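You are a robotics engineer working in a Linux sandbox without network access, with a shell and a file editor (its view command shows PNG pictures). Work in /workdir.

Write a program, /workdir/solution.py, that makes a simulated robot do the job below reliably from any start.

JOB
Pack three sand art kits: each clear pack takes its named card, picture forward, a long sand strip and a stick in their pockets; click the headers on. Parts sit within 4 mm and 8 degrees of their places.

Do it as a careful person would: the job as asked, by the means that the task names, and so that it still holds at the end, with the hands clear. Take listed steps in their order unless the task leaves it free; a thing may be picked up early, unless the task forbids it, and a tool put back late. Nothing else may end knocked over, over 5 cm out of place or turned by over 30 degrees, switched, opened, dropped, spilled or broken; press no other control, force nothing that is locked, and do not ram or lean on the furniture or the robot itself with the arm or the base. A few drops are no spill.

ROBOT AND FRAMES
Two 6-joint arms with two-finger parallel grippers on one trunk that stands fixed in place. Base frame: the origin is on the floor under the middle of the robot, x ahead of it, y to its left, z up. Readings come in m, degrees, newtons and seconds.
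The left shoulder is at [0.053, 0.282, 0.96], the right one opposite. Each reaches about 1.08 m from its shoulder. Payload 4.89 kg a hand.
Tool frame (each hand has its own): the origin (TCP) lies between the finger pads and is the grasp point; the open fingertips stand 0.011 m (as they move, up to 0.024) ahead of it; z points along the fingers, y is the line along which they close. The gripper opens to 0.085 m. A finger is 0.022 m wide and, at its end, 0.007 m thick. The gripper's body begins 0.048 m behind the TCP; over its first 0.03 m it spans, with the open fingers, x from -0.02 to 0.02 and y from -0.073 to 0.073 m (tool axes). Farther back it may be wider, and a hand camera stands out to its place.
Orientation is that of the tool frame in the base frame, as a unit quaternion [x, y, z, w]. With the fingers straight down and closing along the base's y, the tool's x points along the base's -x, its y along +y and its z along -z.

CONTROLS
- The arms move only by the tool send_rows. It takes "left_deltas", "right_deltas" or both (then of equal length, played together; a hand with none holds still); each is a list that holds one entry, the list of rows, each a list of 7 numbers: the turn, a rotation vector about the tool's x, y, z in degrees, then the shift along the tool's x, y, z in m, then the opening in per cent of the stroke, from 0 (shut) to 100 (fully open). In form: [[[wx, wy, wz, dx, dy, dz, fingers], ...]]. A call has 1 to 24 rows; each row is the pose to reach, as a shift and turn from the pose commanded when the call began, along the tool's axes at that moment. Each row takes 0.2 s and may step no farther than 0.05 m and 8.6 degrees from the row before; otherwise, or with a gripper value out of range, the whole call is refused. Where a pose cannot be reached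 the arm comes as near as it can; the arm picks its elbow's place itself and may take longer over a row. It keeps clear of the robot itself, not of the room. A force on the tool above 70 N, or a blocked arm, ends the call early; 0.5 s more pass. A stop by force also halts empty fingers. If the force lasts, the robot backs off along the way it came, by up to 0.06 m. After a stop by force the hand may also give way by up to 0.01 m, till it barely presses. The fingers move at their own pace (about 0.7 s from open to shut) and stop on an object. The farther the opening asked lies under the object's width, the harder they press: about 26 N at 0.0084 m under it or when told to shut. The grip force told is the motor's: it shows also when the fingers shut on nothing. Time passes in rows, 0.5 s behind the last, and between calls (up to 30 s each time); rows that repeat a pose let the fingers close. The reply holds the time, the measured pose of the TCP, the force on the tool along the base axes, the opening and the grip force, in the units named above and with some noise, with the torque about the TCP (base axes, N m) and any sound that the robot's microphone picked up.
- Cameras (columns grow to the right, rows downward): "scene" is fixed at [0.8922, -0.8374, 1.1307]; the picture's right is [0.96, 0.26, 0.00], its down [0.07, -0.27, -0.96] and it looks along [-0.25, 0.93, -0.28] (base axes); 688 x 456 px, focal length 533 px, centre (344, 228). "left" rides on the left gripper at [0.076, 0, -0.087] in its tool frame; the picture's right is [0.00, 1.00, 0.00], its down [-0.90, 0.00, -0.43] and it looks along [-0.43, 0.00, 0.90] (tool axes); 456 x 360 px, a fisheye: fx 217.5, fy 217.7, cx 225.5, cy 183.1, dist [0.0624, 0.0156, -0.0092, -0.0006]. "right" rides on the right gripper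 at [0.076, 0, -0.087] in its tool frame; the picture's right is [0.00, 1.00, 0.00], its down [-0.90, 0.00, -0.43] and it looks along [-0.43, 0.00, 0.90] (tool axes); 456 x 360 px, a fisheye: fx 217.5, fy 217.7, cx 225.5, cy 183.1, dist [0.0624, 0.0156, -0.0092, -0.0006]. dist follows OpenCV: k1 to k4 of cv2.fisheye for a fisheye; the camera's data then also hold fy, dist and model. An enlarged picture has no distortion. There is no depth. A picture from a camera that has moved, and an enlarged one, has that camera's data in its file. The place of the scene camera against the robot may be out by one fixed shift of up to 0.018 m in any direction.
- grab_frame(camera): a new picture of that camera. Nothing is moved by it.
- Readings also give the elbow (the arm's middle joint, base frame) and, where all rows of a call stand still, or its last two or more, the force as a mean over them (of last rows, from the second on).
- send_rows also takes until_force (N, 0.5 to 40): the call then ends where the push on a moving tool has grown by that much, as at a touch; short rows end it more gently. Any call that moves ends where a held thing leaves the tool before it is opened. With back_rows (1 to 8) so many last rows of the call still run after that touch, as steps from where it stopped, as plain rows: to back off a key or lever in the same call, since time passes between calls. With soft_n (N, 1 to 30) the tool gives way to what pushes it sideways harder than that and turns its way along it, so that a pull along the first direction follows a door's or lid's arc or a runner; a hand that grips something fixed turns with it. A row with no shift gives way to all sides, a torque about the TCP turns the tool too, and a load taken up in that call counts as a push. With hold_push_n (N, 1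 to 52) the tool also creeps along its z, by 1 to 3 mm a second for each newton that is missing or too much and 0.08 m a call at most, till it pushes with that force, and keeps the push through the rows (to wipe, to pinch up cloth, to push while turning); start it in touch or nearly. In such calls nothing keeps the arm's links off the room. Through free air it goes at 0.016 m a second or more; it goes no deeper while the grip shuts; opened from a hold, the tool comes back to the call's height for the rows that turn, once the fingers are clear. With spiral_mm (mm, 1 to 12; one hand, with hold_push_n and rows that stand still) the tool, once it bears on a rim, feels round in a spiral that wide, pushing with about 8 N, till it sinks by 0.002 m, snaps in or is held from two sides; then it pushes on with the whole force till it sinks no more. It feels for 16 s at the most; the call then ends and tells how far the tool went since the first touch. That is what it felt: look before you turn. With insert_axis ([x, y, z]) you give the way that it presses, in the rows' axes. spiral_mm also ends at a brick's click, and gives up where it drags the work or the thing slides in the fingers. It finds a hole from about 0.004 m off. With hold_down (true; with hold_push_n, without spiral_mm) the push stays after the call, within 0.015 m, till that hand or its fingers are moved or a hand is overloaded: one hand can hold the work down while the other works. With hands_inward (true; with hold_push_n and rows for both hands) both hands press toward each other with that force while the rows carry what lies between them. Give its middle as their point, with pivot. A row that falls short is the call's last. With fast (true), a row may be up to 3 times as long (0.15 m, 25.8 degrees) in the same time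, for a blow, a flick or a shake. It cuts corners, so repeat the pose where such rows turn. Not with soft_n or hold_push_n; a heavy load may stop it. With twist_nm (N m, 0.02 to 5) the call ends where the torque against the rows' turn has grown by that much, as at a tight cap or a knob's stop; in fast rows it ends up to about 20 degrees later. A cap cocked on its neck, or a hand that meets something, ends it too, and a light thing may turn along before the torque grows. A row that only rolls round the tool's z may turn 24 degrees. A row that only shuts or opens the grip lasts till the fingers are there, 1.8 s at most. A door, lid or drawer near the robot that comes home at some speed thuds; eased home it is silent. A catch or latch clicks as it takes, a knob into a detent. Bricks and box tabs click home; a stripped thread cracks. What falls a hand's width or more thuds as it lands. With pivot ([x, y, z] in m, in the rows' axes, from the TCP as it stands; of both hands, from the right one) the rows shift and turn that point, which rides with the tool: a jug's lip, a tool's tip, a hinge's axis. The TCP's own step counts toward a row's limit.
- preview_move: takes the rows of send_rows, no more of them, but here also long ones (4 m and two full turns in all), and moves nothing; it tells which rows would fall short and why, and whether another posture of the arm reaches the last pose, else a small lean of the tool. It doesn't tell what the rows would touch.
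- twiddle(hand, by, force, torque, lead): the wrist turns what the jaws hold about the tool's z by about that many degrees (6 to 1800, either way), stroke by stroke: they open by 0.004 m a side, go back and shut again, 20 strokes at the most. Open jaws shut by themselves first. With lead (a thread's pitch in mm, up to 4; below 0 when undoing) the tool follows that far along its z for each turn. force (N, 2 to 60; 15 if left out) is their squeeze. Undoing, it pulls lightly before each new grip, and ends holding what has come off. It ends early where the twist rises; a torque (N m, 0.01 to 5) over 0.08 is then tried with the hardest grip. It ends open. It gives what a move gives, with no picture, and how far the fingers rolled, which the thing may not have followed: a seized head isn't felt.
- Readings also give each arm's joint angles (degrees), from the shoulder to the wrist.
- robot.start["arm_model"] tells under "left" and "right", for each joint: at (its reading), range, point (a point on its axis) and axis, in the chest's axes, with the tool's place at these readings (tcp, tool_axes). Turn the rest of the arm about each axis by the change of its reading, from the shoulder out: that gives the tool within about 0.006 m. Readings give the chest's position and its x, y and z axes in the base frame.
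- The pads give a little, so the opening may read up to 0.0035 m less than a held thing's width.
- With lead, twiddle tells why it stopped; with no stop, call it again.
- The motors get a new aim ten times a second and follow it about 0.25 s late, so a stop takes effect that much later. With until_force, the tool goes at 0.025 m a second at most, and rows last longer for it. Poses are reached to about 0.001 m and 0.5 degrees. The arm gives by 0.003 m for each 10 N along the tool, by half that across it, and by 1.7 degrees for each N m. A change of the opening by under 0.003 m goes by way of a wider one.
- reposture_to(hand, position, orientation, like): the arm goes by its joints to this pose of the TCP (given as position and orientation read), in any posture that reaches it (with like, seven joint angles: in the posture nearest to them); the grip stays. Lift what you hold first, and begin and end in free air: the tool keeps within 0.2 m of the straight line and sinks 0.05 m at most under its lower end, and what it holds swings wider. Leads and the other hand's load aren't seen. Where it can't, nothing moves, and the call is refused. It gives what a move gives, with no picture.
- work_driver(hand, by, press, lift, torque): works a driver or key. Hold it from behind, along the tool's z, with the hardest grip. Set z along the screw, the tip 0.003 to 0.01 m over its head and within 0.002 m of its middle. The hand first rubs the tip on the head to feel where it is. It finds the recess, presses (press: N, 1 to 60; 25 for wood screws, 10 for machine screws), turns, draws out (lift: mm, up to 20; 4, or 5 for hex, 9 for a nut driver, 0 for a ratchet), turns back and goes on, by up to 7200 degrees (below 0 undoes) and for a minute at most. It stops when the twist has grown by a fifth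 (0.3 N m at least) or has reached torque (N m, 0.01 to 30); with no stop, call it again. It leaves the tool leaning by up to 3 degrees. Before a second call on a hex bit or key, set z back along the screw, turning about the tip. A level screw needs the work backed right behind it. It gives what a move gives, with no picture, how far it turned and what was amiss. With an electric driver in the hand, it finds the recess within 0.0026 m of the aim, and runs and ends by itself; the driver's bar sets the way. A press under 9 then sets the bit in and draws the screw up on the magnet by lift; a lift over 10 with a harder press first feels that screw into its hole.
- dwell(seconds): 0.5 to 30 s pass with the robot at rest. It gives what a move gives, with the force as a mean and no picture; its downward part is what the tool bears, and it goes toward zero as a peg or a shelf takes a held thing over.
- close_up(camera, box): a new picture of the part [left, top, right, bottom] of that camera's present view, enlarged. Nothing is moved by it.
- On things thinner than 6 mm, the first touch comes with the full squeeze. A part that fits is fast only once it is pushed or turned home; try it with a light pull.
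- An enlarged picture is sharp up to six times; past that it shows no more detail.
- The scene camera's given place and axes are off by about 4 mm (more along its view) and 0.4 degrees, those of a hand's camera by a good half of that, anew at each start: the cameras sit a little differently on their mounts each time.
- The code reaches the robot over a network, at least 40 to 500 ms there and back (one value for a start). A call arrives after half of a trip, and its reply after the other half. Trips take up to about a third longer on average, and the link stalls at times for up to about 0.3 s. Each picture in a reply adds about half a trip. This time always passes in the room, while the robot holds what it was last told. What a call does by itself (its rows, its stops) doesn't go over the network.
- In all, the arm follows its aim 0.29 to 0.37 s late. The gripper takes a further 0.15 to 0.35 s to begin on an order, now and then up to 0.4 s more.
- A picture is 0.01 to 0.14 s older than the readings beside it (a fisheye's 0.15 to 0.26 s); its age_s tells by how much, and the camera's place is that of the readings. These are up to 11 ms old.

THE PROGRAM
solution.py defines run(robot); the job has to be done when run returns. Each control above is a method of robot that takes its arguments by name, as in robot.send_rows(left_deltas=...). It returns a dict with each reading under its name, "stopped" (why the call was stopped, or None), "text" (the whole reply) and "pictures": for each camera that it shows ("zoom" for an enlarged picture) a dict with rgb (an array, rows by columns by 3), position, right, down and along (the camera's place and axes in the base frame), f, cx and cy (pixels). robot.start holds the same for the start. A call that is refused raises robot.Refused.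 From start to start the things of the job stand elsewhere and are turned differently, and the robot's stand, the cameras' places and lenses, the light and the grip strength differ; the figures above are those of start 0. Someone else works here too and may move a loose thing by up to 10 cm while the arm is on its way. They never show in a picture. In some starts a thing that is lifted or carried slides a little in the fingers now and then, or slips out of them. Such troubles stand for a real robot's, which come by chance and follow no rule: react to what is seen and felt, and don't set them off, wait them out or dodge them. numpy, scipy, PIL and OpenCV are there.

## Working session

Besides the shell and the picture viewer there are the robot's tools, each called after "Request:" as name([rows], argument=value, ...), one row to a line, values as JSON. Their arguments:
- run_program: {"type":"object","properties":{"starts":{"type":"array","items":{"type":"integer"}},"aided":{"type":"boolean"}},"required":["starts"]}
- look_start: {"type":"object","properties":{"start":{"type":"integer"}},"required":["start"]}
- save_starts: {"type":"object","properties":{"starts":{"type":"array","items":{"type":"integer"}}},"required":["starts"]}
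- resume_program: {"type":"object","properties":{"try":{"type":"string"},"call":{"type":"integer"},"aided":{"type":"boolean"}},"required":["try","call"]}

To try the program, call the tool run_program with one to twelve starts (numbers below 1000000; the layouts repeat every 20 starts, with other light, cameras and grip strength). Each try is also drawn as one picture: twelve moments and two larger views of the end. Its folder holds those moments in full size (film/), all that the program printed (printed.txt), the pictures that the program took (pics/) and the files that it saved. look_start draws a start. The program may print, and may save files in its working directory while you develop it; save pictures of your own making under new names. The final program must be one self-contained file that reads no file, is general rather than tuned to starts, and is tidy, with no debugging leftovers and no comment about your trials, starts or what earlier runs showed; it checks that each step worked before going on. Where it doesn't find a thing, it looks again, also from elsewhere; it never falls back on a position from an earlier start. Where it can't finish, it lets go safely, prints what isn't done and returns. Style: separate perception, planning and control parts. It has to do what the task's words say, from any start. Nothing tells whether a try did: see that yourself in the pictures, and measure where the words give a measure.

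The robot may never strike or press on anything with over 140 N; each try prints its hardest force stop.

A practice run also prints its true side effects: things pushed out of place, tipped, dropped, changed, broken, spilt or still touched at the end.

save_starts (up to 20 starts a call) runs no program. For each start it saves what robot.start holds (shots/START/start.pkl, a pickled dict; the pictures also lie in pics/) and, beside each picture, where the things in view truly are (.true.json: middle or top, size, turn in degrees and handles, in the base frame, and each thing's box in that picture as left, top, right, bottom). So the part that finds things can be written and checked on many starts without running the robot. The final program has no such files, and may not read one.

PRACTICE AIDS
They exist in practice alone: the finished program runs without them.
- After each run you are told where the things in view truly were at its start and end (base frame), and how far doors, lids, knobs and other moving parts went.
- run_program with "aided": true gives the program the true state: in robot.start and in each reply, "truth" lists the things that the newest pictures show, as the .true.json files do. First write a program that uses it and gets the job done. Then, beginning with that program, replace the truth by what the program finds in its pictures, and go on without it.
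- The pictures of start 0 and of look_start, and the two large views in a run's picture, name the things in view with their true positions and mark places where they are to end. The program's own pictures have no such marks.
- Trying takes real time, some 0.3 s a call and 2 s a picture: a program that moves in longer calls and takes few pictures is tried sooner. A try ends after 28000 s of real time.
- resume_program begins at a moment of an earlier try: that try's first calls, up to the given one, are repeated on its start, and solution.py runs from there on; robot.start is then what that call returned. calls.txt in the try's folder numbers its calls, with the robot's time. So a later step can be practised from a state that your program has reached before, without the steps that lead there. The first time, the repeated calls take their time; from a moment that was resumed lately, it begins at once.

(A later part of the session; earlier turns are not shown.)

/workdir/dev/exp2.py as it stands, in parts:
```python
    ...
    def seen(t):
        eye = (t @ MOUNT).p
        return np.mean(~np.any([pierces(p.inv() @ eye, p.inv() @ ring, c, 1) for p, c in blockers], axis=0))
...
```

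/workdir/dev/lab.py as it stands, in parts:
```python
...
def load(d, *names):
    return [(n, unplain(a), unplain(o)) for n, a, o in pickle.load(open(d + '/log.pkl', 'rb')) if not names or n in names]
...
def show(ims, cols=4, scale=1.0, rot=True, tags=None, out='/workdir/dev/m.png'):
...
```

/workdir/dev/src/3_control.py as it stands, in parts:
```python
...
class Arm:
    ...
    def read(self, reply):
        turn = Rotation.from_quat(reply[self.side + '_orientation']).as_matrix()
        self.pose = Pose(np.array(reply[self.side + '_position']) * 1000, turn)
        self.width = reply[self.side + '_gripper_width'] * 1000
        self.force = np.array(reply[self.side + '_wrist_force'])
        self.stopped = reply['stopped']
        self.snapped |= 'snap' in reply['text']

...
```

```bash
cd /workdir/dev; cat spy.py drops.py exp3.py wrap.py; cat rep.sh rep2.sh; cat lab.py; ls ../runs
```

```text
SPY = ['camera_mount', 'spot_stand', 'measure_stand', 'spot_parts', 'measure_parts', 'measure_header', 'measure_pack', 'measure_across', 'measure_rim', 'measure_along', 'name_prints', 'is_in_place', 'spot_fallen', 'measure_fallen', 'read_card']
SAID = []
CLOCK = [0, 0]
def say(*a):
    SAID.append(f'{CLOCK[0]:.0f} ' + ' '.join(str(np.round(x, 1)) if isinstance(x, (np.ndarray, float)) else str(x) for x in a))
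    open('said.txt', 'w').write('\n'.join(SAID) + '\n')
def after(cls, name):
    def deco(hook):
        f = getattr(cls, name)
        def g(self, *a, **k):
            out = f(self, *a, **k)
            hook(self, out, *a, **k)
            return out
        setattr(cls, name, g)
    return deco
@after(Arm, 'read')
def _(self, out, reply):
    CLOCK[0] = reply['clock']
    extra = [l for l in reply['text'].split('\n') if l.strip() and not l.startswith(('left_', 'right_', 'left joints', 'right joints', 'chest', 'clock'))]
    if extra and reply['clock']: say('    !', self.side, self.pose.p, self.width, ' | '.join(extra)[:130])
@after(Arm, 'move')
def _(self, ok, *g, **k):
    if not ok: say('    short', self.side, self.pose.coords(), g[-1].coords())
@after(Arm, 'grip')
def _(self, out, o):
    if o == 0: say('  grip', self.width, self.force)
@after(Packer, 'choose')
def _(self, out, kind, index):
    if out[1]: say('choose', kind.name, index, round(out[1].cost), np.round(self.waiting[kind][out[0]].coords()).astype(int).tolist())
@after(Packer, 'survey')
def _(self, out, arm, kind, turn):
    say('survey', kind.name, turn, {k: np.round(v.coords()[[0, 1, 5]]).tolist() for k, v in out.items()})
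@after(Packer, 'line_up')
def _(self, held, arm, kind, index, old, nudge):
    say('  lined', nudge, held and (pocket_pose(self.pack, kind, index, 0).inv() @ arm.pose @ held).coords(), 'slid', held and (old.inv() @ held).coords(), 'pack', (self.stand.inv() @ self.pack).coords()[[0, 5]])
@after(Packer, 'sink')
def _(self, out, arm, held, depth, force, pace):
    say('  sink', float(depth), float(self.depth(arm, held)), arm.force, 'x', (self.pack.inv() @ arm.pose @ held).p[0])
@after(Packer, 'fetch')
def _(self, out, *a):
    if not out: say('  FETCH FAILED')
@after(Packer, 'put_back')
def _(self, out, *a):
    say('  PUT BACK')
@after(Arm, 'holds')
def _(self, out, width):
    if not out: say('  NOT HELD', self.side, width, self.pose.p, self.width)
@after(Packer, 'make_sure')
def _(self, out, arm, kind, index, let_go=True):
    say('  sure' if out else '  NOT SURE', kind.name, index)
@after(Packer, 'push_home')
def _(self, out, *a):
    say('  PUSHED HOME')
def rel(P, p): return np.round(P.stand.inv() @ p).astype(int).tolist()
@after(Packer, 'look_for_strays')
def _(self, out, kind, spot, reach, doubt):
    say('  strays', kind.name, rel(self, spot), reach, len(out[0]), [rel(self, r @ kind.middle) for r in out[1]])
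@after(Packer, 'search')
def _(self, out, kind):
    say('SEARCH', kind.name, out and rel(self, out @ kind.middle), out and Rotation.from_matrix(out.R).as_euler('ZYZ', degrees=True))
@after(Packer, 'choose_pinch')
def _(self, out, kind, part):
    arm, pick = out
    say('PINCH PLAN', arm and arm.side, pick and round(pick.cost), pick and pick.width, pick and pick.grasp.coords())
@after(Arm, 'take')
def _(self, out, pick, **k):
    say('  take', self.side, out, 'off', pick.grasp.inv() @ self.pose.p, self.width, self.force)
@after(Packer, 'identify')
def _(self, out, arm, pinch):
    say('IDENTIFY', out and out[0])
@after(Packer, 'hand_over')
def _(self, out, giver, kind, index, pinch):
    say('HAND OVER', bool(out))
@after(Packer, 'after_drop')
def _(self, out, arm, kind, index, pick):
    say('AFTER DROP', kind.name, index, rel(self, self.lost_at[kind]))
@after(Arm, 'wipe')
def _(self, out, shift):
    say('WIPE', self.side, shift, self.pose.p, self.force, 'lean', round(np.degrees(np.arccos(-self.pose.R[2, 2]))))
@after(Packer, 'slide')
def _(self, out, *a):
    if not out: say('NO SLIDE')
_init = Arm.__init__
def _with_lens(self, robot, side):
    if side not in robot.start['pictures']:
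        robot.start['pictures'][side] = robot.grab_frame(camera=side)['pictures'][side]
    _init(self, robot, side)
Arm.__init__ = _with_lens
# practice harness: one kind only, the fingers open once for each part somewhere on its way
import random
MODES = ('card', 'strip', 'stick', 'header')
_send = Arm.send
def send(self, steps, openings=None, **options):
    at = getattr(self, 'drop_at', None)
    if at is None or at >= len(steps):
        if at is not None: self.drop_at -= len(steps)
        return _send(self, steps, openings, **options)
    self.drop_at = None
    say('INJECTED DROP at', (self.pose @ steps[at]).p)
    _send(self, steps, [self.drop_open if k >= at else 0 for k in range(len(steps))], **options)
    self.grip(0)
Arm.send = send
_deliver = Packer.deliver
def deliver(self, arm, kind, index, pick, way):
    way = list(way)
    if len(way) == 2 and self.to_drop and not self.astray:
        self.to_drop -= 1
        goal = waiting_pose(self.pack, kind, index) @ pick.hold
        n0 = len(glide(arm.pose, pick.way[0], 10, 7)) + 2
        n1 = len(glide(pick.way[0], pick.way[1], 40, 7)) + 2
        n2 = len(glide(pick.way[1], goal, 40, 7)) + 2
        arm.drop_at, arm.drop_open = n0 + self.rnd.randrange(n1 - 2, n1 + n2 - 2), kind.thickness + 10
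        self.astray = True
    return _deliver(self, arm, kind, index, pick, way)
Packer.deliver = deliver
def tell_truth(P, kind):
    at = P.lost_at.get(kind, P.stand.p)
    arm = P.left if at[1] > 0 else P.right
    P.park(P.other(arm)); arm.opening = STROKE
    P.travel(arm, viewpoint((min(at[0], 800), at[1], 760), 420, 72, 0))
    r = arm.robot.grab_frame(camera=arm.side)
    T = [t for t in r.get('truth', []) if kind.name in t['name'] and (t['tilt'] > 12 or t['foot_top_z'][0] > 0.87)]
    say('  TRUTH', [(t['name'], rel(P, np.array(t['centre']) * 1000), t['yaw'], t['tilt']) for t in T])
    note('drop', kind, r.get('truth'), arm.view(r['pictures'][arm.side]))
    return [t for t in T if t['centre'][2] > 0.7]
_spots = search_spots
def search_spots(stand, origin): return _spots(stand, origin)[:9]
def run(robot):
    t0 = time.time()
    P = Packer(robot); P.find_stand()
    P.rnd = random.Random(int(abs(robot.start['left_wrist_force'][0] * 1e4) + P.stand.p[0] * 1000))
    layout = round((P.stand.p[0] - 659) / 50) + round((P.stand.p[1] + 85) / 50)
    kind = globals()[MODES[layout % len(MODES)].upper()]
    note('stand', P.stand, P.pack)
    say('MODE', kind.name)
    P.done = {(k, i) for k in KINDS[:KINDS.index(kind)] for i in range(3)}
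    P.block = P.stand @ place(3, -210, -23)
    if kind is STICK and EXPERIMENT(P): return stick_trials(P, robot)
    P.to_drop = 3
    for _ in range(5):
        if not P.missing(kind) or time.time() - t0 > 1000: break
        P.astray = False
        if not P.waiting[kind]: P.waiting[kind] = P.survey(P.carrier(kind), kind, 0)
        before = len(P.missing(kind))
        if not any(P.pack_standing(kind, i) for i in P.missing(kind)): break
        if len(P.missing(kind)) == before and P.astray and tell_truth(P, kind):
            for _ in range(5):
                if not P.recover(kind) or len(P.missing(kind)) < before: break
            say('RESULT', kind.name, 'recovered' if len(P.missing(kind)) < before else 'LOST', 'wall', round(time.time() - t0))
            if len(P.missing(kind)) == before: break
    P.park(P.left); P.park(P.right)
EXPERIMENT = lambda P: P.stand.p[0] < 780
def stick_trials(P, robot):
    arm = P.right
    P.waiting[HEADER] = P.survey(arm, HEADER, 0)
    P.waiting[STICK] = P.survey(arm, STICK, 0)
    key, pick = P.choose(STICK, 2); pick = P.fetch(arm, STICK, key, pick)
    arm.move(*pick.way, pace=20)
    spots = [P.stand @ (x, y, -27) for x in (0, 60, 110) for y in (-380, -450, -520)] + [P.stand @ (150, y, -27) for y in (-120, -200)]
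    spot = max(spots, key=lambda s: min(np.linalg.norm((s - h.p)[:2]) for h in P.waiting[HEADER].values()))
    lay = place(*spot, pitch=25) @ pick.hold
    P.travel(arm, lay.raised(60)); arm.press(np.array((0, 0, -58.)), 3, 3); arm.grip(30); arm.move(arm.pose.raised(100))
    variants = [(f, t, o, off) for off in (0, 2.5, -2.5) for f, t, o in ((5, 0, 0), (15, 0, 0), (30, 0, 0), (12, 20, 0), (12, 0, 1), (12, 0, 2))]
    for force, tilt, style, off in variants:
        arm.opening = 12
        arm.move(Pose((*spot[:2], 900), arm.pose.R))
        T = [t for t in robot.grab_frame(camera='right')['truth'] if 'stick' in t['name'] and t['tilt'] > 80 and t['centre'][2] > 0.7]
        if not T: say('no stick'); break
        spot = np.array(T[0]['centre']) * 1000
        part = place(*spot, pitch=90, yaw=T[0]['yaw'] - 90) @ Pose(-STICK.middle)
        grasp = min(((part @ place(z=40) @ place(pitch=90) @ place(pitch=tilt) @ place(yaw=f, y=off)).back(24) for f in (0, 180)), key=lambda g: abs(heading(g)))
        arm.move(grasp.back(60)); arm.settle(grasp.back(20), Pose())
        arm.press(grasp.back(-7).p - arm.pose.p, 5, 1.5); z0 = arm.pose.p[2]; y = (grasp.inv() @ arm.pose.p)[1] + off
        steps = {0: [0] * 4, 1: [8, 8, 8, 4.5, 4.5, 4.5, 0, 0, 0, 0], 2: [1.5] * 4}[style]
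        arm.send([Pose()] * (6 + len(steps)), [12] * 6 + steps, hold_push_n=force); arm.opening = steps[-1]
        z1, w1, f1 = arm.pose.p[2], arm.width, arm.force[2]
        arm.move(arm.pose.back(25), pace=6); w2 = arm.wait(); 
        T = [t for t in robot.grab_frame(camera='right')['truth'] if 'stick' in t['name'] and t['tilt'] > 40]
        say('TRIAL', force, tilt, style, 'y', float(y), 'z', float(z0), float(z1), 'w', float(w1), float(w2), 'f', float(f1), 'in hand', T and arm.pose.inv() @ (np.array(T[0]['centre']) * 1000), T and T[0]['tilt'])
        arm.press(arm.pose.back(-24).p - arm.pose.p, 3, 2); arm.grip(12); arm.move(arm.pose.back(40))
    P.park(arm)


# ---------------------------------------------------------------- development wrapper
import pickle, time, traceback
DEVLOG = []
def plain(o, seen={}):
    if isinstance(o, View):
        if not hasattr(o, '_png'):
            o._png = cv2.imencode('.png', o.picture['rgb'])[1].tobytes()
        pic = {k: v for k, v in o.picture.items() if k != 'rgb'}
        ok = o.picture['rgb'].reshape(-1, 3).astype(float).sum(0)
        return {'_': 'View', 'png': o._png, 'pic': pic, 'tool': plain(o.tool), 'camera': plain(o.camera), 'balance': o.rgb.reshape(-1, 3).astype(float).sum(0) / ok}
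    if isinstance(o, Pose): return {'_': 'Pose', 'p': o.p, 'R': o.R}
    if type(o).__name__ == 'Kind': return {'_': 'Kind', 'name': o.name}
    if isinstance(o, tuple) and hasattr(o, '_fields'): return tuple(plain(x) for x in o)
    if isinstance(o, (list, tuple)): return type(o)(plain(x) for x in o)
    if isinstance(o, dict): return {k: plain(v) for k, v in o.items()}
    if hasattr(o, '__dataclass_fields__'): return {'_': 'data', 'cls': type(o).__name__, 'f': {k: plain(getattr(o, k)) for k in o.__dataclass_fields__}}
    if callable(o): return None
    return o
def note(name, *args, out=None):
    DEVLOG.append((name, plain(args), plain(out)))
def _spy(name):
    f = globals()[name]
    def g(*a, **k):
        args = plain(a)
        out = f(*a, **k)
        DEVLOG.append((name, args, plain(out)))
        return out
    globals()[name] = g
for _n in SPY:
    if _n in globals(): _spy(_n)
_run = run
def run(robot):
    try:
        _run(robot)
    except Exception:
        print(traceback.format_exc()[-1500:])
    finally:
        pickle.dump(DEVLOG, open('log.pkl', 'wb'))
#!/bin/bash
cd /workdir/runs
for d in $1*; do echo "== $d lined $(grep -c lined $d/said.txt) sure $(grep -c ' sure' $d/said.txt) snaps $(grep -c 'heard: snap' $d/said.txt) surveys $(grep -c survey $d/said.txt) $(cat $d/printed.txt)"
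grep -E "NOT |FAILED|PUT BACK|PUSHED|short|!|lined.*None" $d/said.txt | grep -v "heard: snap" | sed -E 's/ +/ /g; s/; the commanded.*//; s/the force on the tool changed by as much as was asked/touch/' | cut -c1-150
grep lined $d/said.txt | python3 -c "
import sys,re
for l in sys.stdin:
    m=re.findall(r'\[([^\]]*)\]',l)
    if len(m)==3:
        a,b=[[float(x) for x in t.split()] for t in m[:2]]
        if abs(a[0])>1.2 or abs(a[1])>1 or abs(a[2]-3)>2 or max(map(abs,b[:3]))>4.5 or max(map(abs,b[3:]))>2: print(' '.join(l.split())[:130])"
done
#!/bin/bash
cd /workdir/runs
for d in $1*; do echo "== $d $(cat $d/printed.txt | tail -3)"; grep -vE "row 2[0-9] .* the force|lined|sink|^[0-9]+ +grip|heard: snap|strays.* 85 . \[\]|survey|choose|INJECTED|AFTER DROP|heard: thud$|  sure|NOT SURE|strays|take .* True.*NORMAL" $d/said.txt | sed -E 's/ +/ /g; s/; the commanded.*//; s/the force on the tool changed by as much as was asked/touch/; s/long bamboo |long sand |red //g' | cut -c1-150; done
import pickle, glob, json, sys, os
exec(''.join(open(f).read() for f in sorted(glob.glob('/workdir/dev/src/*.py'))))
np.set_printoptions(precision=2, suppress=True, linewidth=170)
def unplain(o):
    if isinstance(o, dict) and o.get('_') == 'View':
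        pic = dict(o['pic'], rgb=cv2.imdecode(np.frombuffer(o['png'], np.uint8), 1))
        tool = unplain(o['tool'])
        return View(pic, tool, tool.inv() @ unplain(o['camera']), o['balance'])
    if isinstance(o, dict) and o.get('_') == 'Pose': return Pose(o['p'], o['R'])
    if isinstance(o, dict) and o.get('_') == 'Kind': return globals()[o['name'].upper()]
    if isinstance(o, dict) and o.get('_') == 'data': return globals()[o['cls']](**unplain(o['f']))
    if isinstance(o, (list, tuple)): return type(o)(unplain(x) for x in o)
    if isinstance(o, dict): return {k: unplain(v) for k, v in o.items()}
    return o
def runs(*pats):
    out = []
    for p in pats: out += sorted(glob.glob(f'/workdir/runs/{p}*/log.pkl'))
    return [os.path.dirname(f) for f in out]
def startno(d): return int(d.split('start')[-1])
def load(d, *names):
    return [(n, unplain(a), unplain(o)) for n, a, o in pickle.load(open(d + '/log.pkl', 'rb')) if not names or n in names]
def truth(n):
    T = {}
    for c in ['scene', 'left', 'right']:
        for t in json.load(open(f'/workdir/shots/{n % 20}/pics/000_{c}.true.json'))['things']: T[(t['name'], tuple(t['centre']))] = t
    return list(T.values())
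def img(v): return np.ascontiguousarray(np.clip(v.rgb, 0, 255).astype(np.uint8)[:, :, ::-1])
def dots(im, v, P, col=(0, 0, 255), r=0):
    for q in v.project(np.atleast_2d(P)):
        if abs(q).max() < 5000: cv2.circle(im, (int(round(q[0])), int(round(q[1]))), r, col, -1)
    return im
def show(ims, cols=4, scale=1.0, rot=True, tags=None, out='/workdir/dev/m.png'):
    ims = [img(i) if isinstance(i, View) else i for i in ims]
    ims = [np.ascontiguousarray(i[::-1, ::-1]) if rot else i for i in ims]
    ims = [cv2.resize(i, None, fx=scale, fy=scale, interpolation=cv2.INTER_AREA if scale < 1 else cv2.INTER_CUBIC) for i in ims]
    ims = [cv2.cvtColor(i, cv2.COLOR_GRAY2BGR) if i.ndim == 2 else i for i in ims]
    h = max(i.shape[0] for i in ims); w = max(i.shape[1] for i in ims)
    M = np.zeros((-(-len(ims) // cols) * h, cols * w, 3), np.uint8)
    for k, im in enumerate(ims):
        if tags: cv2.putText(im, str(tags[k]), (3, 13), 0, 0.45, (255, 0, 255), 1)
        y, x = k // cols * h, k % cols * w
        M[y:y + im.shape[0], x:x + im.shape[1]] = im
    cv2.imwrite(out, M)
002_start1
003_start0
004_start0
005_start0
006_start0
007_start0
008_start0
009_start0
009_start1
009_start2
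009_start3
010_start0
011_start0
012_start13
012_start16
012_start3
012_start7
013_start1
014_start0
014_start15
014_start16
014_start18
015_start20
015_start21
015_start22
015_start23
015_start24
015_start25
015_start26
015_start27
015_start28
015_start29
015_start30
015_start31
016_start32
016_start33
016_start34
016_start35
016_start36
016_start37
016_start38
016_start39
016_start40
016_start43
016_start44
016_start45
017_start37
018_start3
019_start100
019_start101
019_start103
019_start107
019_start113
019_start116
020_start100
021_start100
022_start200
022_start203
023_start220
023_start221
023_start222
023_start223
023_start227
023_start228
023_start229
023_start230
023_start231
023_start232
023_start233
023_start234
024_start240
024_start241
024_start243
024_start247
024_start248
024_start250
024_start252
024_start253
024_start254
024_start258
024_start259
```

```bash
cd /workdir/runs; grep -E "short|SEARCH|PINCH|HAND|RESULT|TRUTH|!" 024_start241/said.txt | sed -E 's/ +/ /g' | cut -c1-210 | head -50
```

```text
62 ! right [689.9 227.9 989.9] 15.9 heard: thud
91 TRUTH [('long sand strip', [-21, 51, 11], -92.0, 90)]
185 SEARCH strip [6, -211, 12] [ 118.9 0.6 -119.8]
241 RESULT strip recovered wall 278
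278 ! right [691.3 132.3 987.6] 16.0 heard: thud
303 TRUTH [('long sand strip', [-21, 51, 11], -92.0, 90), ('long sand strip', [61, -137, -15], 69.0, 90)]
336 SEARCH strip [63, -138, -17] [-41.9 90. 90. ]
346 PINCH PLAN right 12 6 [767.2 -21.8 793. 180. -0. -41.9]
379 ! right [ 756.6 5.9 1029.1] 5.4 right hand out of reach, approached as far as the arm can: row 10 (row 10: joint 3 at its end (1 is at the shoulder); short by 0.0
379 short right [ 756.6 5.9 1029.1 175. -9.9 -94.9] [ 735.6 96.7 1040.8 152.8 -41.6 108.9]
379 HAND OVER False
434 SEARCH strip [60, -137, -15] [-43. 90. 90.]
444 PINCH PLAN right 17 6 [759.9 -16.2 794.8 180. 10. -43. ]
468 ! right [760.6 -15.9 791.3] 20.1 stopped in row 22 (right hand): the force on the tool changed by as much as was asked; the commanded pose now lies on the row's li
481 ! right [ 751.8 22.3 1030.4] 5.7 right hand out of reach, approached as far as the arm can: row 16 (row 16: joint 3 at its end (1 is at the shoulder); short by 0.0
481 short right [ 751.8 22.3 1030.4 171.8 -6.5 -127.3] [ 737.1 92.8 1036.7 156. -32.6 103.5]
481 HAND OVER False
537 SEARCH strip [61, -136, -17] [-42.6 90. 90. ]
547 PINCH PLAN right 17 6 [760.8 -16.2 792.6 180. 10. -42.6]
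575 ! right [759.7 -17. 808.5] 0.2 stopped in row 15 (right hand): the force on the tool changed by as much as was asked; the commanded pose now lies on the row's li
590 ! right [825.1 -50.3 980.6] 85.1 right hand out of reach, approached as far as the arm can: row 1 (row 1: joint 3 at its end (1 is at the shoulder); short by 0.004
590 short right [ 825.1 -50.3 980.6 -179.9 -7.4 -138.2] [800.8 -26.9 989.6 180. -15.5 120. ]
618 SEARCH strip [82, -151, -18] [-44.4 90. 90. ]
626 PINCH PLAN right 4 6 [778.9 -27.4 792.3 180. -0. -44.4]
658 ! right [ 768.4 -2.2 1026.8] 5.4 right hand out of reach, approached as far as the arm can: row 9 (row 9: joint 3 at its end (1 is at the shoulder); short by 0.003
658 short right [ 768.4 -2.2 1026.8 175.3 -9.7 -90.7] [ 738. 89.7 1034.2 152.8 -41.6 108.9]
658 HAND OVER False
717 SEARCH strip [80, -148, -17] [-46.6 90. 90. ]
726 PINCH PLAN right 8 6 [770.2 -17.5 793.1 180. -0. -46.6]
758 ! right [ 762.8 3.7 1026.7] 5.4 right hand out of reach, approached as far as the arm can: row 9 (row 9: joint 3 at its end (1 is at the shoulder); short by 0.002
758 short right [ 762.8 3.7 1026.7 175.2 -9.5 -94.5] [ 740.4 82.6 1027.5 152.8 -41.6 108.9]
758 HAND OVER False
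775 RESULT strip LOST wall 827
```

```bash
cd /workdir/dev; cat ds.py tf.py tp.py mkposes.py kin.py
```

```text
# dataset of close looks at fallen parts: (tag, kind, views, centre, truth list, stand)
exec(open('/workdir/dev/lab.py').read())
def cases(kinds, pats=('019','022','023'), reach=30):
    for d in runs(*pats):
        raw=pickle.load(open(d+'/log.pkl','rb'))
        T=[];st=None;k=0
        for n,a,o in raw:
            if n=='stand': st=unplain(a[0])
            if n=='measure_stand' and o and st is None: st=unplain(o)
            if n=='drop' and isinstance(a[1],list): T=a[1]
            if n=='fallen' and a[0]['name'] in kinds and a[2] and reach==30:
                a=unplain(a); k+=1
                yield f'{d[-3:]}.{k}',a[0],a[2],np.r_[a[1][:2],a[3]['centre'][2]*1000],[a[3]],st
            if n=='spot_fallen' and a[3]==reach and a[1]['name'] in kinds:
                a=unplain(a); k+=1
                yield f'{d[-3:]}.{k}',a[1],a[0],a[2],[t for t in T if a[1].name in t['name']],st
exec(open('/workdir/dev/ds.py').read())
import time
src=open('/workdir/dev/src/1_perception.py').read()
a=src.index('def spot_fallen'); b=src.index('def levelled')
exec(src[a:b].replace("@ Pose(-kind.middle))","@ Pose(-kind.middle)); found[-1].score=score[k]"))
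_fit=fit; SUP=[]
def fit(*a,**k):
    o=_fit(*a,**k); SUP.append(o[1]); return o
for tag,kind,views,centre,T,st in cases(sys.argv[1].split(','),sys.argv[2:] or ('019','022','023')):
    found=spot_fallen(views,kind,centre,30,0.3,st.p[2]-27); txt=''
    t=min(T,key=lambda t:np.linalg.norm(np.array(t['centre'])*1000-centre),default=None)
    c=np.array(t['centre'])*1000 if t and np.linalg.norm(np.array(t['centre'])*1000-centre)<45 else None
    for r in found[:3]:
        SUP.clear(); m=measure_fallen(views,kind,r) or r
        txt+=f" | {r.score:.2f} {max(SUP):.2f} {(m@kind.middle-(c if c is not None else st.p)).round().astype(int).tolist()} {np.degrees(np.arccos(m.R[2,2])):.0f}"
    print(tag,len(views),t['tilt'] if c is not None else '--',txt)
exec(open('/workdir/dev/lab.py').read())
import time
class A:
    def __init__(s,sign): s.sign=sign
def packer(st,kind,index,sticks=True):
    pk=Packer.__new__(Packer); pk.stand=st; pk.pack=st@PACK_IN_STAND; pk.left,pk.right=A(1),A(-1)
    pk.block=st@place(6,-210,-23); pk.rails=[st@place(x,y,-22) for x,y in ((3,305),(59,227),(-53,383))]
    pk.waiting={k:{} for k in KINDS}; pk.pinched=[]; pk.names=['fish','car','deer']
    pk.done={(k,i) for k in KINDS[:KINDS.index(kind)] for i in range(3)}|{(kind,i) for i in range(3) if i!=index}
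    if not sticks: pk.done|={(STICK,i) for i in range(3)}
    return pk
if __name__=='__main__':
  for n,name,p,R,sp,sR in pickle.load(open(f'/workdir/dev/poses_{sys.argv[1]}.pkl','rb')):
    kind=globals()[name.upper()]; part=Pose(p,R); pk=packer(Pose(sp,sR),kind,2,kind is not STRIP); t=time.time()
    direct=None
    if kind in (STRIP,HEADER) and part.R[2,2]>0.75:
        pk.waiting[kind]={0:part}; direct=pk.choose(kind,2)[1]; pk.waiting[kind]={}
    arm,pick=pk.choose_pinch(kind,part); txt=''
    if not pick and not direct:
        for sign in (1,-1):
            s=plan_slide(kind,part,sign,pk.stand,pk.meeting_place()[2],pk.obstacles())
            txt+=' | '+(f'{s[0]:.0f} {s[2][:2].round()} lean {np.degrees(np.arccos(-s[1].grasp.R[2,2])):.0f} head {heading(s[1].grasp):.0f}' if s else 'none')
    print(n,name,(pk.stand.inv()@part@kind.middle).round().astype(int).tolist(),Rotation.from_matrix(R).as_euler('ZYZ',degrees=True).round().astype(int).tolist(),'direct' if direct else '',(arm.sign,round(pick.cost)) if pick else '',txt,round(time.time()-t,1))
exec(open('/workdir/dev/ds.py').read())
out=[]
for tag,kind,views,centre,T,st in cases(sys.argv[1].split(','),sys.argv[2:] or ('019','022','023')):
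    found=spot_fallen(views,kind,centre,30,0,st.p[2]-27)
    part=found and measure_fallen(views,kind,found[0])
    if part and not any(o[0][:3]==tag[:3] and o[1]==kind.name and np.linalg.norm(Pose(o[2],o[3])@kind.middle-part@kind.middle)<12 for o in out): out.append((tag,kind.name,part.p,part.R,st.p,st.R))
    elif not part: print('unfound',tag,kind.name)
pickle.dump(out,open(f'/workdir/dev/poses_{sys.argv[1]}.pkl','wb'))
import numpy as np, pickle, json
from scipy.spatial.transform import Rotation as Rot
from scipy.optimize import least_squares
exec(open('/workdir/dev/base.py').read())
S=pickle.load(open('/workdir/shots/0/start.pkl','rb'))
CH=np.array(S['chest position'])
def fk(side,q,pts=False):
    m=S['arm_model'][side]; R=np.eye(3); t=np.zeros(3); P=[]
    for i in range(7):
        P.append(R@np.array(m['point'][i])+t+CH)
        a=np.array(m['axis'][i])
        if not a.any(): continue
        Q=Rot.from_rotvec(a/np.linalg.norm(a)*np.radians(q[i]-m['at'][i])).as_matrix(); p=np.array(m['point'][i])
        t=R@(p-Q@p)+t; R=R@Q
    p=R@np.array(m['tcp'])+t+CH; T=R@np.array(m['tool_axes']).T
    return (p,T,P) if pts else (p,T)
def ik(side,p,R,q0=None):
    q0=np.array(S['arm_model'][side]['at'] if q0 is None else q0,float)
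    def f(q):
        a,T=fk(side,q); return np.r_[(a-p)*1000,Rot.from_matrix(T@R.T).as_rotvec()*1000]
    r=least_squares(f,q0); return r.x,np.linalg.norm(r.fun)
def stretch(side,p,R):
    "distance shoulder to wrist-1 needed (max 0.817)"
    sg=1 if side=='left' else -1
    base=np.array([0.06,0.42*sg,0.96]); z=R[:,2]
    w=p-z*0.242-base
    r=np.hypot(w[0],w[1]); a=np.arctan2(w[1],w[0])+sg*np.arcsin(0.127/r)
    u=np.array([np.cos(a),np.sin(a),0]); n=np.array([-u[1],u[0],0])
    ax=np.cross(z,n); ax/=np.linalg.norm(ax)
    if np.dot(ax,u)<0 and z[2]<0: ax=-ax
    w1=w-0.1*ax
    return np.hypot(w1@u,w1[2])
if __name__=='__main__':
    print(stretch('left',np.array(S['left_position']),DOWN), np.linalg.norm(np.array(S['arm_model']['left']['point'][4])-[0.0,0,0]-np.array([0.06,0.42,0])))
    for i in range(20):
        T={}
        for c in ['scene','left','right']:
            for t in json.load(open(f'/workdir/shots/{i}/pics/000_{c}.true.json'))['things']: T[(t['name'],tuple(t['centre']))]=t
        fish=[np.array(k[1]) for k in T if k[0]=='fish card'][0]
        P=fish+[-0.003,-0.305,0]
        out=[]
        for side,tgt,z in [('left',P+[0,-0.095,0],1.005),('right',P+[-0.005,0.095+0.02,0],0.955),('right',P+[-0.005,0.095-0.025,0],0.975),('right',P+[0,0.095,0],0.93)]:
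            for tilt in range(0,70,5):
                sg=1 if side=='left' else -1
                R=rx(-sg*tilt)@rz(90*sg)@DOWN
                tip=np.array([tgt[0],tgt[1],z]); 
                if stretch(side,tip-R[:,2]*0.024,R)<0.805: break
            out.append(tilt)
        print(i,P[:2].round(3),'tilt card,strip,stick,header',out)
```

```bash
cd /workdir/runs; grep -E "short|SEARCH|PINCH|HAND|RESULT|TRUTH|WIPE|SLIDE|!" 024_start248/said.txt | sed -E 's/ +/ /g' | cut -c1-170 | head -50; cat > /tmp/a.py <<'E'
exec(open('/workdir/dev/lab.py').read())
ims=[];tags=[]
for d in ('248','259','247','241','254'):
    L=load('/workdir/runs/024_start'+d,'drop','spot_fallen')
    dr=[a for n,a,o in L if n=='drop']
    for a in dr[-1:] if d!='241' else dr[:1]:
        ims.append(a[2]); tags.append(d)
    c=[a for n,a,o in L if n=='spot_fallen' and a[3]==30]
    if d=='248': ims+=c[-1][0]; tags+=[d]*len(c[-1][0])
show(ims,cols=4,scale=0.9,tags=tags)
E
python3 /tmp/a.py
```

```text
59 ! left [ 734.7 115.1 1038.2] 10.9 heard: thud
82 TRUTH [('fish card', [-55, 179, -12], -5.0, 90)]
131 SEARCH card [-55, 179, -11] [ 84.6 90. -22.9]
142 PINCH PLAN None None None None
170 ! left [706.3 187.6 808.1] 0.1 stopped in row 16 (left hand): the force on the tool changed by as much as was asked; the commanded pose now lies on the row's lin
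176 WIPE left [-39.9 69.3 0. ] [665.8 257.5 786.2] [ 0.3 -0.7 1.2] lean 0
224 SEARCH card [-55, 180, -11] [-95.5 90. 22.9]
234 PINCH PLAN None None None None
260 ! left [705.5 189. 807.8] 0.2 stopped in row 16 (left hand): the force on the tool changed by as much as was asked; the commanded pose now lies on the row's lin
266 WIPE left [-39.9 69.3 0. ] [664.8 258.7 786.5] [-0.3 0.5 0.3] lean 0
312 SEARCH card [-55, 180, -11] [-95.5 90. 22.8]
324 PINCH PLAN None None None None
352 ! left [708.2 195.2 806.2] 0.0 stopped in row 18 (left hand): the force on the tool changed by as much as was asked; the commanded pose now lies on the row's lin
356 WIPE left [-40. 0.1 0. ] [668.1 195.4 791. ] [ 0.7 0.6 -1. ] lean 0
405 SEARCH card [-56, 181, -11] [ 84.4 90. -22.3]
417 PINCH PLAN None None None None
442 ! left [708.2 193.1 808.1] 0.3 stopped in row 16 (left hand): the force on the tool changed by as much as was asked; the commanded pose now lies on the row's lin
447 WIPE left [-38.9 22.6 0. ] [668.6 215.1 790.1] [ 0.3 -1.8 1.9] lean 0
494 SEARCH card [-56, 181, -11] [ 84.4 90. -22.4]
505 PINCH PLAN None None None None
530 ! left [706.8 191.6 807.9] 0.0 stopped in row 15 (left hand): the force on the tool changed by as much as was asked; the commanded pose now lies on the row's lin
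534 WIPE left [-38.9 22.6 0. ] [667.5 214.2 790.3] [ 0.2 0.1 -0.6] lean 0
536 RESULT card LOST wall 598
```

View /workdir/dev/m.png

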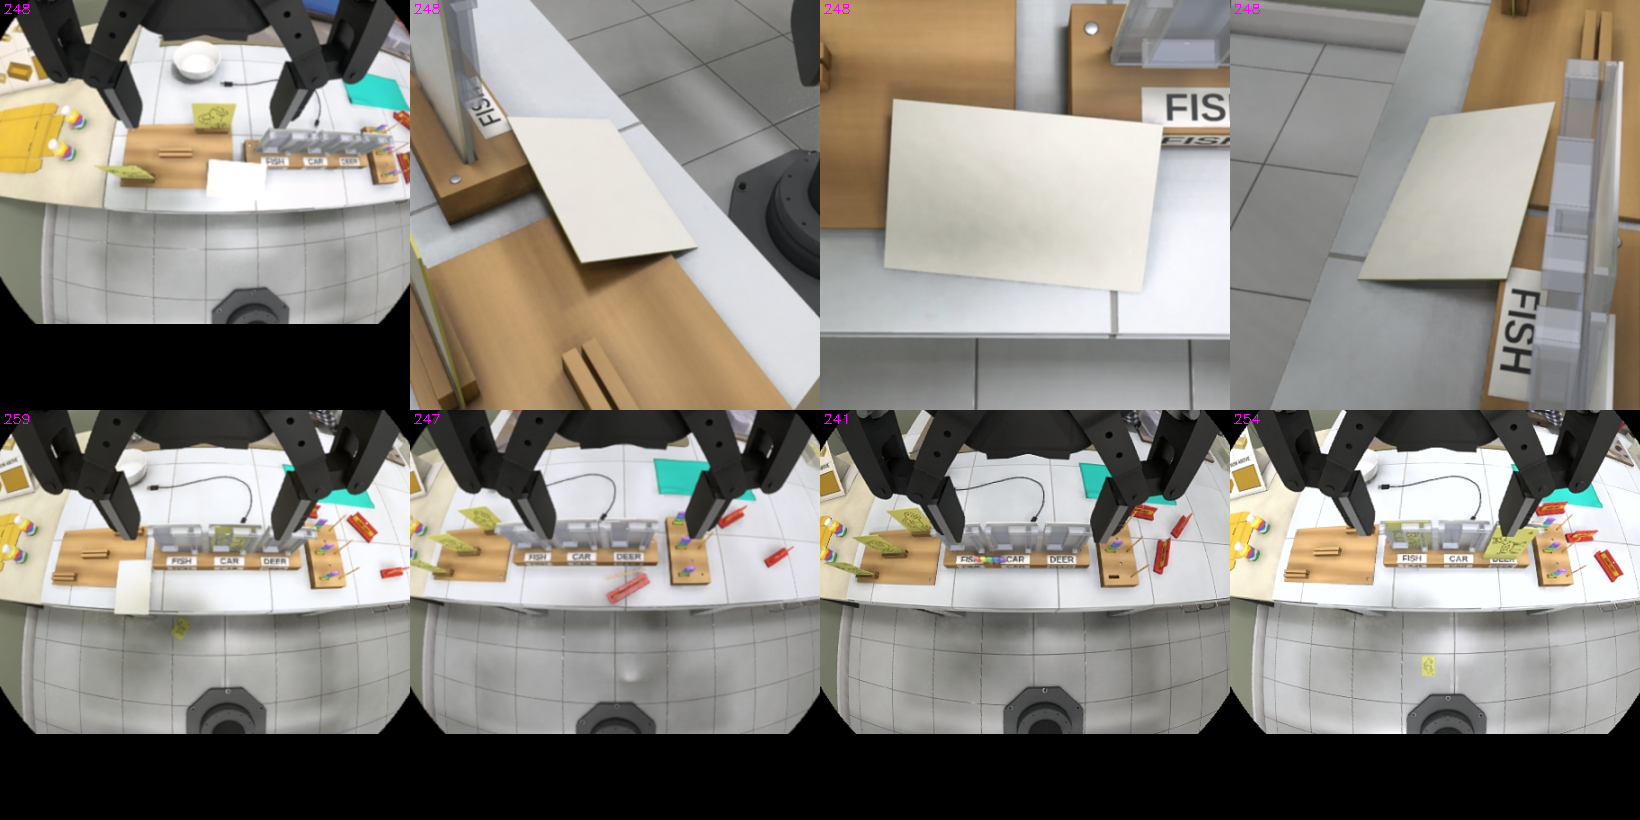

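```bash
cd /workdir/runs; for d in 014* 015* 016* 022*; do grep -B3 -A1 "left the tool" $d/said.txt | grep -E "choose|left the tool|NOT HELD" | sed -E 's/ +/ /g' | cut -c1-130 | sed "s/^/${d#*start}: /"; done; ls 016_start37; head -c 1500 016_start37/calls.txt
```

```text
0: 236 choose strip 1 0 [ 7.622e+02 -9.530e+01 7.623e+02 -0.000e+00 -2.000e-01 -4.000e-01]
0: 247 ! right [762. -96.5 885.7] 0.1 stopped in row 7 (right hand): the held thing left the tool; the commanded pose is now the meas
23: 474 choose header 0 0 [ 654.7 -441.3 759.1 0. 0. 12.4]
23: 494 ! right [ 653.8 -443.2 853.4] 0.4 stopped in row 7 (right hand): the held thing left the tool; the commanded pose is now the m
32: 338 choose stick 0 0 [ 7.018e+02 -2.863e+02 7.639e+02 2.500e+00 2.300e+00 -1.000e-01]
32: 358 ! right [ 732.8 -13.1 1011. ] 0.2 heard: thud | stopped in row 10 (right hand): the held thing left the tool; the commanded po
33: 42 choose card 0 0 [ 7.634e+02 2.203e+02 7.652e+02 1.000e-01 -3.300e+00 3.000e-01]
33: 59 ! left [761.8 222.4 934.9] 0.1 stopped in row 8 (left hand): the held thing left the tool; the commanded pose is now the measur
33: 402 choose stick 0 0 [ 702.4 -337.3 764.1 1.9 1.9 0. ]
33: 418 ! right [ 703.8 -343.2 907.3] 0.0 stopped in row 8 (right hand): the held thing left the tool; the commanded pose is now the m
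34: 37 choose card 0 0 [ 7.624e+02 3.204e+02 7.644e+02 2.000e-01 -3.100e+00 1.000e-01]
34: 54 ! left [761.8 321.8 935.5] 0.0 stopped in row 7 (left hand): the held thing left the tool; the commanded pose is now the measur
34: 216 choose strip 0 0 [ 7.014e+02 -1.956e+02 7.626e+02 -1.000e-01 -0.000e+00 2.000e-01]
34: 235 ! right [739.4 127.7 989.3] 0.0 heard: thud | stopped in row 11 (right hand): the held thing left the tool; the commanded pose
35: 461 choose header 0 0 [ 850.4 -467. 759.6 0. 0. -19. ]
35: 484 ! right [ 820.4 -243.6 958.9] 0.0 heard: thud | stopped in row 8 (right hand): the held thing left the tool; the commanded pos
37: 171 choose card 2 0 [ 6.572e+02 4.979e+02 7.648e+02 -1.000e-01 -3.200e+00 1.000e-01]
37: 197 ! left [ 713.4 19.2 1003.8] 0.0 stopped in row 7 (left hand): the held thing left the tool; the commanded pose is now the meas
44: 130 choose card 2 15 [ 7.547e+02 3.985e+02 7.640e+02 -0.000e+00 -2.800e+00 4.000e-01]
44: 146 ! left [ 774.8 131. 1037.9] 0.1 heard: thud | stopped in row 10 (left hand): the held thing left the tool; the commanded pose 
203: 1422 ! right [ 702.6 -336.5 1027.6] 0.0 heard: thud | stopped in row 11 (right hand): the held thing left the tool; the commanded 
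calls.txt
film
film.png
log.pkl
pics
printed.txt
said.txt
solution.py
1 1.8 s send_rows
2 2.1 s grab_frame
3 2.8 s grab_frame
4 5.2 s send_rows
5 7.2 s send_rows
6 7.5 s grab_frame
7 8.1 s grab_frame
8 10.5 s send_rows
9 16.4 s send_rows
10 16.7 s close_up
11 17.2 s close_up
12 20.7 s send_rows
13 24.8 s send_rows
14 25.1 s close_up
15 25.6 s close_up
16 30.2 s send_rows
17 32.6 s send_rows
18 32.8 s grab_frame
19 35.6 s send_rows
20 35.9 s close_up
21 38.4 s send_rows
22 38.6 s close_up
23 45.8 s send_rows
24 47.5 s send_rows
25 49.9 s send_rows
26 52.4 s send_rows
27 54.3 s send_rows
28 56.8 s send_rows
29 58.8 s send_rows
30 61.3 s send_rows
31 66.4 s send_rows
32 66.7 s close_up
33 67.2 s close_up
34 69.8 s send_rows
35 71.1 s send_rows
36 72.4 s send_rows
37 73.7 s send_rows
38 75.0 s send_rows
39 75.2 s close_up
40 77.2 s send_rows
41 78.5 s send_rows
42 79.8 s send_rows
43 81.1 s send_rows
44 82.3 s send_rows
45 83.7 s send_rows
46 83.9 s close_up
47 85.8 s send_rows
48 87.2 s send_rows
49 88.5 s send_rows
50 89.8 s send_rows
51 91.1 s send_rows
52 92.5 s send_rows
53 92.7 s close_up
54 95.2 s send_rows
55 96.8 s send_rows
56 98.3 s send_rows
57 98.7 s close_up
58 99.2 s close_up
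59 102.0 s send_rows
60 103.3 s send_rows
61 104.6 s send_rows
62 105.9 s send_rows
63 106.2 s close_up
64 109.4 s send_rows
65 114.7 s send_rows
66 116.6 s send_rows
67 118.7 s send_rows
68 119.0 s close_up
69 119.5 s close_up
70 124.8 s send_rows
71 126.9 s send_rows
72 129.2 s send_rows
73 131.7 s send_rows
74 133.4 s send_rows
75 135.7 s send_rows
76 137.7 s
```

```bash
cd /workdir/runs; for d in 022* 023* 024*; do python3 - $d <<'E'
import sys,re
d=sys.argv[1]; L=open(d+'/said.txt').read().split('\n'); out=[]; seen=set()
for l in L:
    if 'AFTER DROP' in l: out.append('\n   '+l.split('DROP')[1].strip())
    if 'TRUTH' in l:
        for t in re.findall(r"\('([^']*)', (\[[^\]]*\]), ([-\d.]+), (\d+)",l):
            if t not in seen: seen.add(t); out.append(f'-> {t[1]} yaw {t[2]} tilt {t[3]}')
    if 'RESULT' in l: out.append(l.split()[3])
print(d[-3:],' '.join(out))
E
done | sed -E 's/, /,/g'
```

```text
200 
   card 1 [62,229,148] 
   strip 2 [66,-213,100] 
   stick 0 [-53,-260,120] 
   header 0 [-48,-416,65]
203 
   card 0 [8,307,148] 
   strip 1 [6,-212,100] 
   stick 1 [7,-258,121] 
   header 2 [140,-228,67]
220 
   stick 0 [-34,-77,222] -> [-44,-33,-25] yaw -177.0 tilt 90 LOST
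221 
   strip 0 [-55,-215,100] -> [-56,-201,21] yaw -90.0 tilt 21 LOST
222 
   header 0 [-67,-39,174] 
   header 0 [20,-420,68] 
   header 0 [-8,-44,175] 
   header 1 [125,-333,17]
223 
   strip 0 [-35,-25,204] 
   strip 0 [-9,-26,204] -> [59,-160,-24] yaw -66.0 tilt 90 LOST
227 
   stick 0 [-35,-79,223] -> [-44,-68,-26] yaw -177.0 tilt 90 LOST
228 
   card 0 [7,307,150] 
   card 0 [5,302,148] -> [-61,302,-16] yaw -90.0 tilt 101 recovered 
   card 1 [61,230,150] -> [27,325,-9] yaw -180.0 tilt 90 LOST
229 
   strip 0 [-33,-24,200] -> [-83,-89,-23] yaw -92.0 tilt 90 recovered 
   strip 1 [2,-211,101] -> [23,-213,1] yaw -104.0 tilt 90 LOST
230 
   card 0 [6,307,148] 
   card 0 [-3,238,251] -> [-73,37,-26] yaw 1.0 tilt 90 LOST
231 
   header 0 [-21,-47,175] -> [-423,-92,-778] yaw 137.0 tilt 108 
   header 0 [61,-23,175] -> [-38,71,-6] yaw -86.0 tilt 159 LOST
232 
   header 0 [-32,-47,174] 
   header 0 [10,-42,176] -> [76,-353,-18] yaw 21.0 tilt 108 recovered 
   header 1 [90,-435,67] -> [-3,97,119] yaw -90.0 tilt 2 LOST
233 
   stick 0 [-37,-73,223] -> [-60,101,-26] yaw -147.0 tilt 90 recovered 
   stick 1 [-2,-167,223] -> [-5,71,57] yaw 67.0 tilt 177 -> [-47,20,-26] yaw 163.0 tilt 90 LOST
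234 
   card 0 [-3,236,252] -> [-92,102,-26] yaw -90.0 tilt 90 recovered 
   card 1 [26,134,252] -> [-9,186,-9] yaw -82.0 tilt 90 LOST
240 
241 
   strip 0 [-32,-26,203] -> [-21,51,11] yaw -92.0 tilt 90 recovered 
   strip 1 [32,-115,202] -> [61,-137,-15] yaw 69.0 tilt 90 LOST
243 
   strip 0 [-34,-26,203] 
   strip 0 [-7,-25,202] -> [-57,-95,-24] yaw 20.0 tilt 90 recovered 
   strip 1 [29,-115,204] -> [-475,-36,-784] yaw 133.0 tilt 90
247 
   stick 0 [-36,-76,221] -> [-48,-91,-26] yaw 14.0 tilt 90 LOST
248 
   card 0 [-5,239,252] -> [-55,179,-12] yaw -5.0 tilt 90 LOST
250 
   card 0 [4,308,150] 
   card 0 [4,310,101] 
   card 0 [-2,238,253] -> [-63,296,-16] yaw -90.0 tilt 101 recovered
252 
   header 0 [-30,-45,175] -> [-72,-51,-19] yaw -100.0 tilt 108 recovered 
   header 1 [18,-137,184] -> [-6,97,118] yaw 90.0 tilt 3 recovered
253 
254 
   card 0 [-5,237,252] -> [28,294,-5] yaw -14.0 tilt 90 recovered 
   card 1 [28,133,251] -> [-367,90,-786] yaw -90.0 tilt 90 
   card 2 [-28,45,249]
258 
   stick 0 [-36,-82,223] -> [-47,52,-25] yaw -169.0 tilt 90 recovered 
   stick 1 [7,-259,121] -> [-5,-294,-10] yaw 29.0 tilt 110 recovered 
   stick 2 [67,-259,122] -> [95,-303,-25] yaw -135.0 tilt 90 recovered
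259 
   card 0 [-3,238,251] -> [-70,203,-22] yaw -90.0 tilt 96 recovered 
   card 2 [-26,44,250] -> [-67,202,-21] yaw -89.0 tilt 90 -> [-141,199,-786] yaw -120.0 tilt 90 LOST
```

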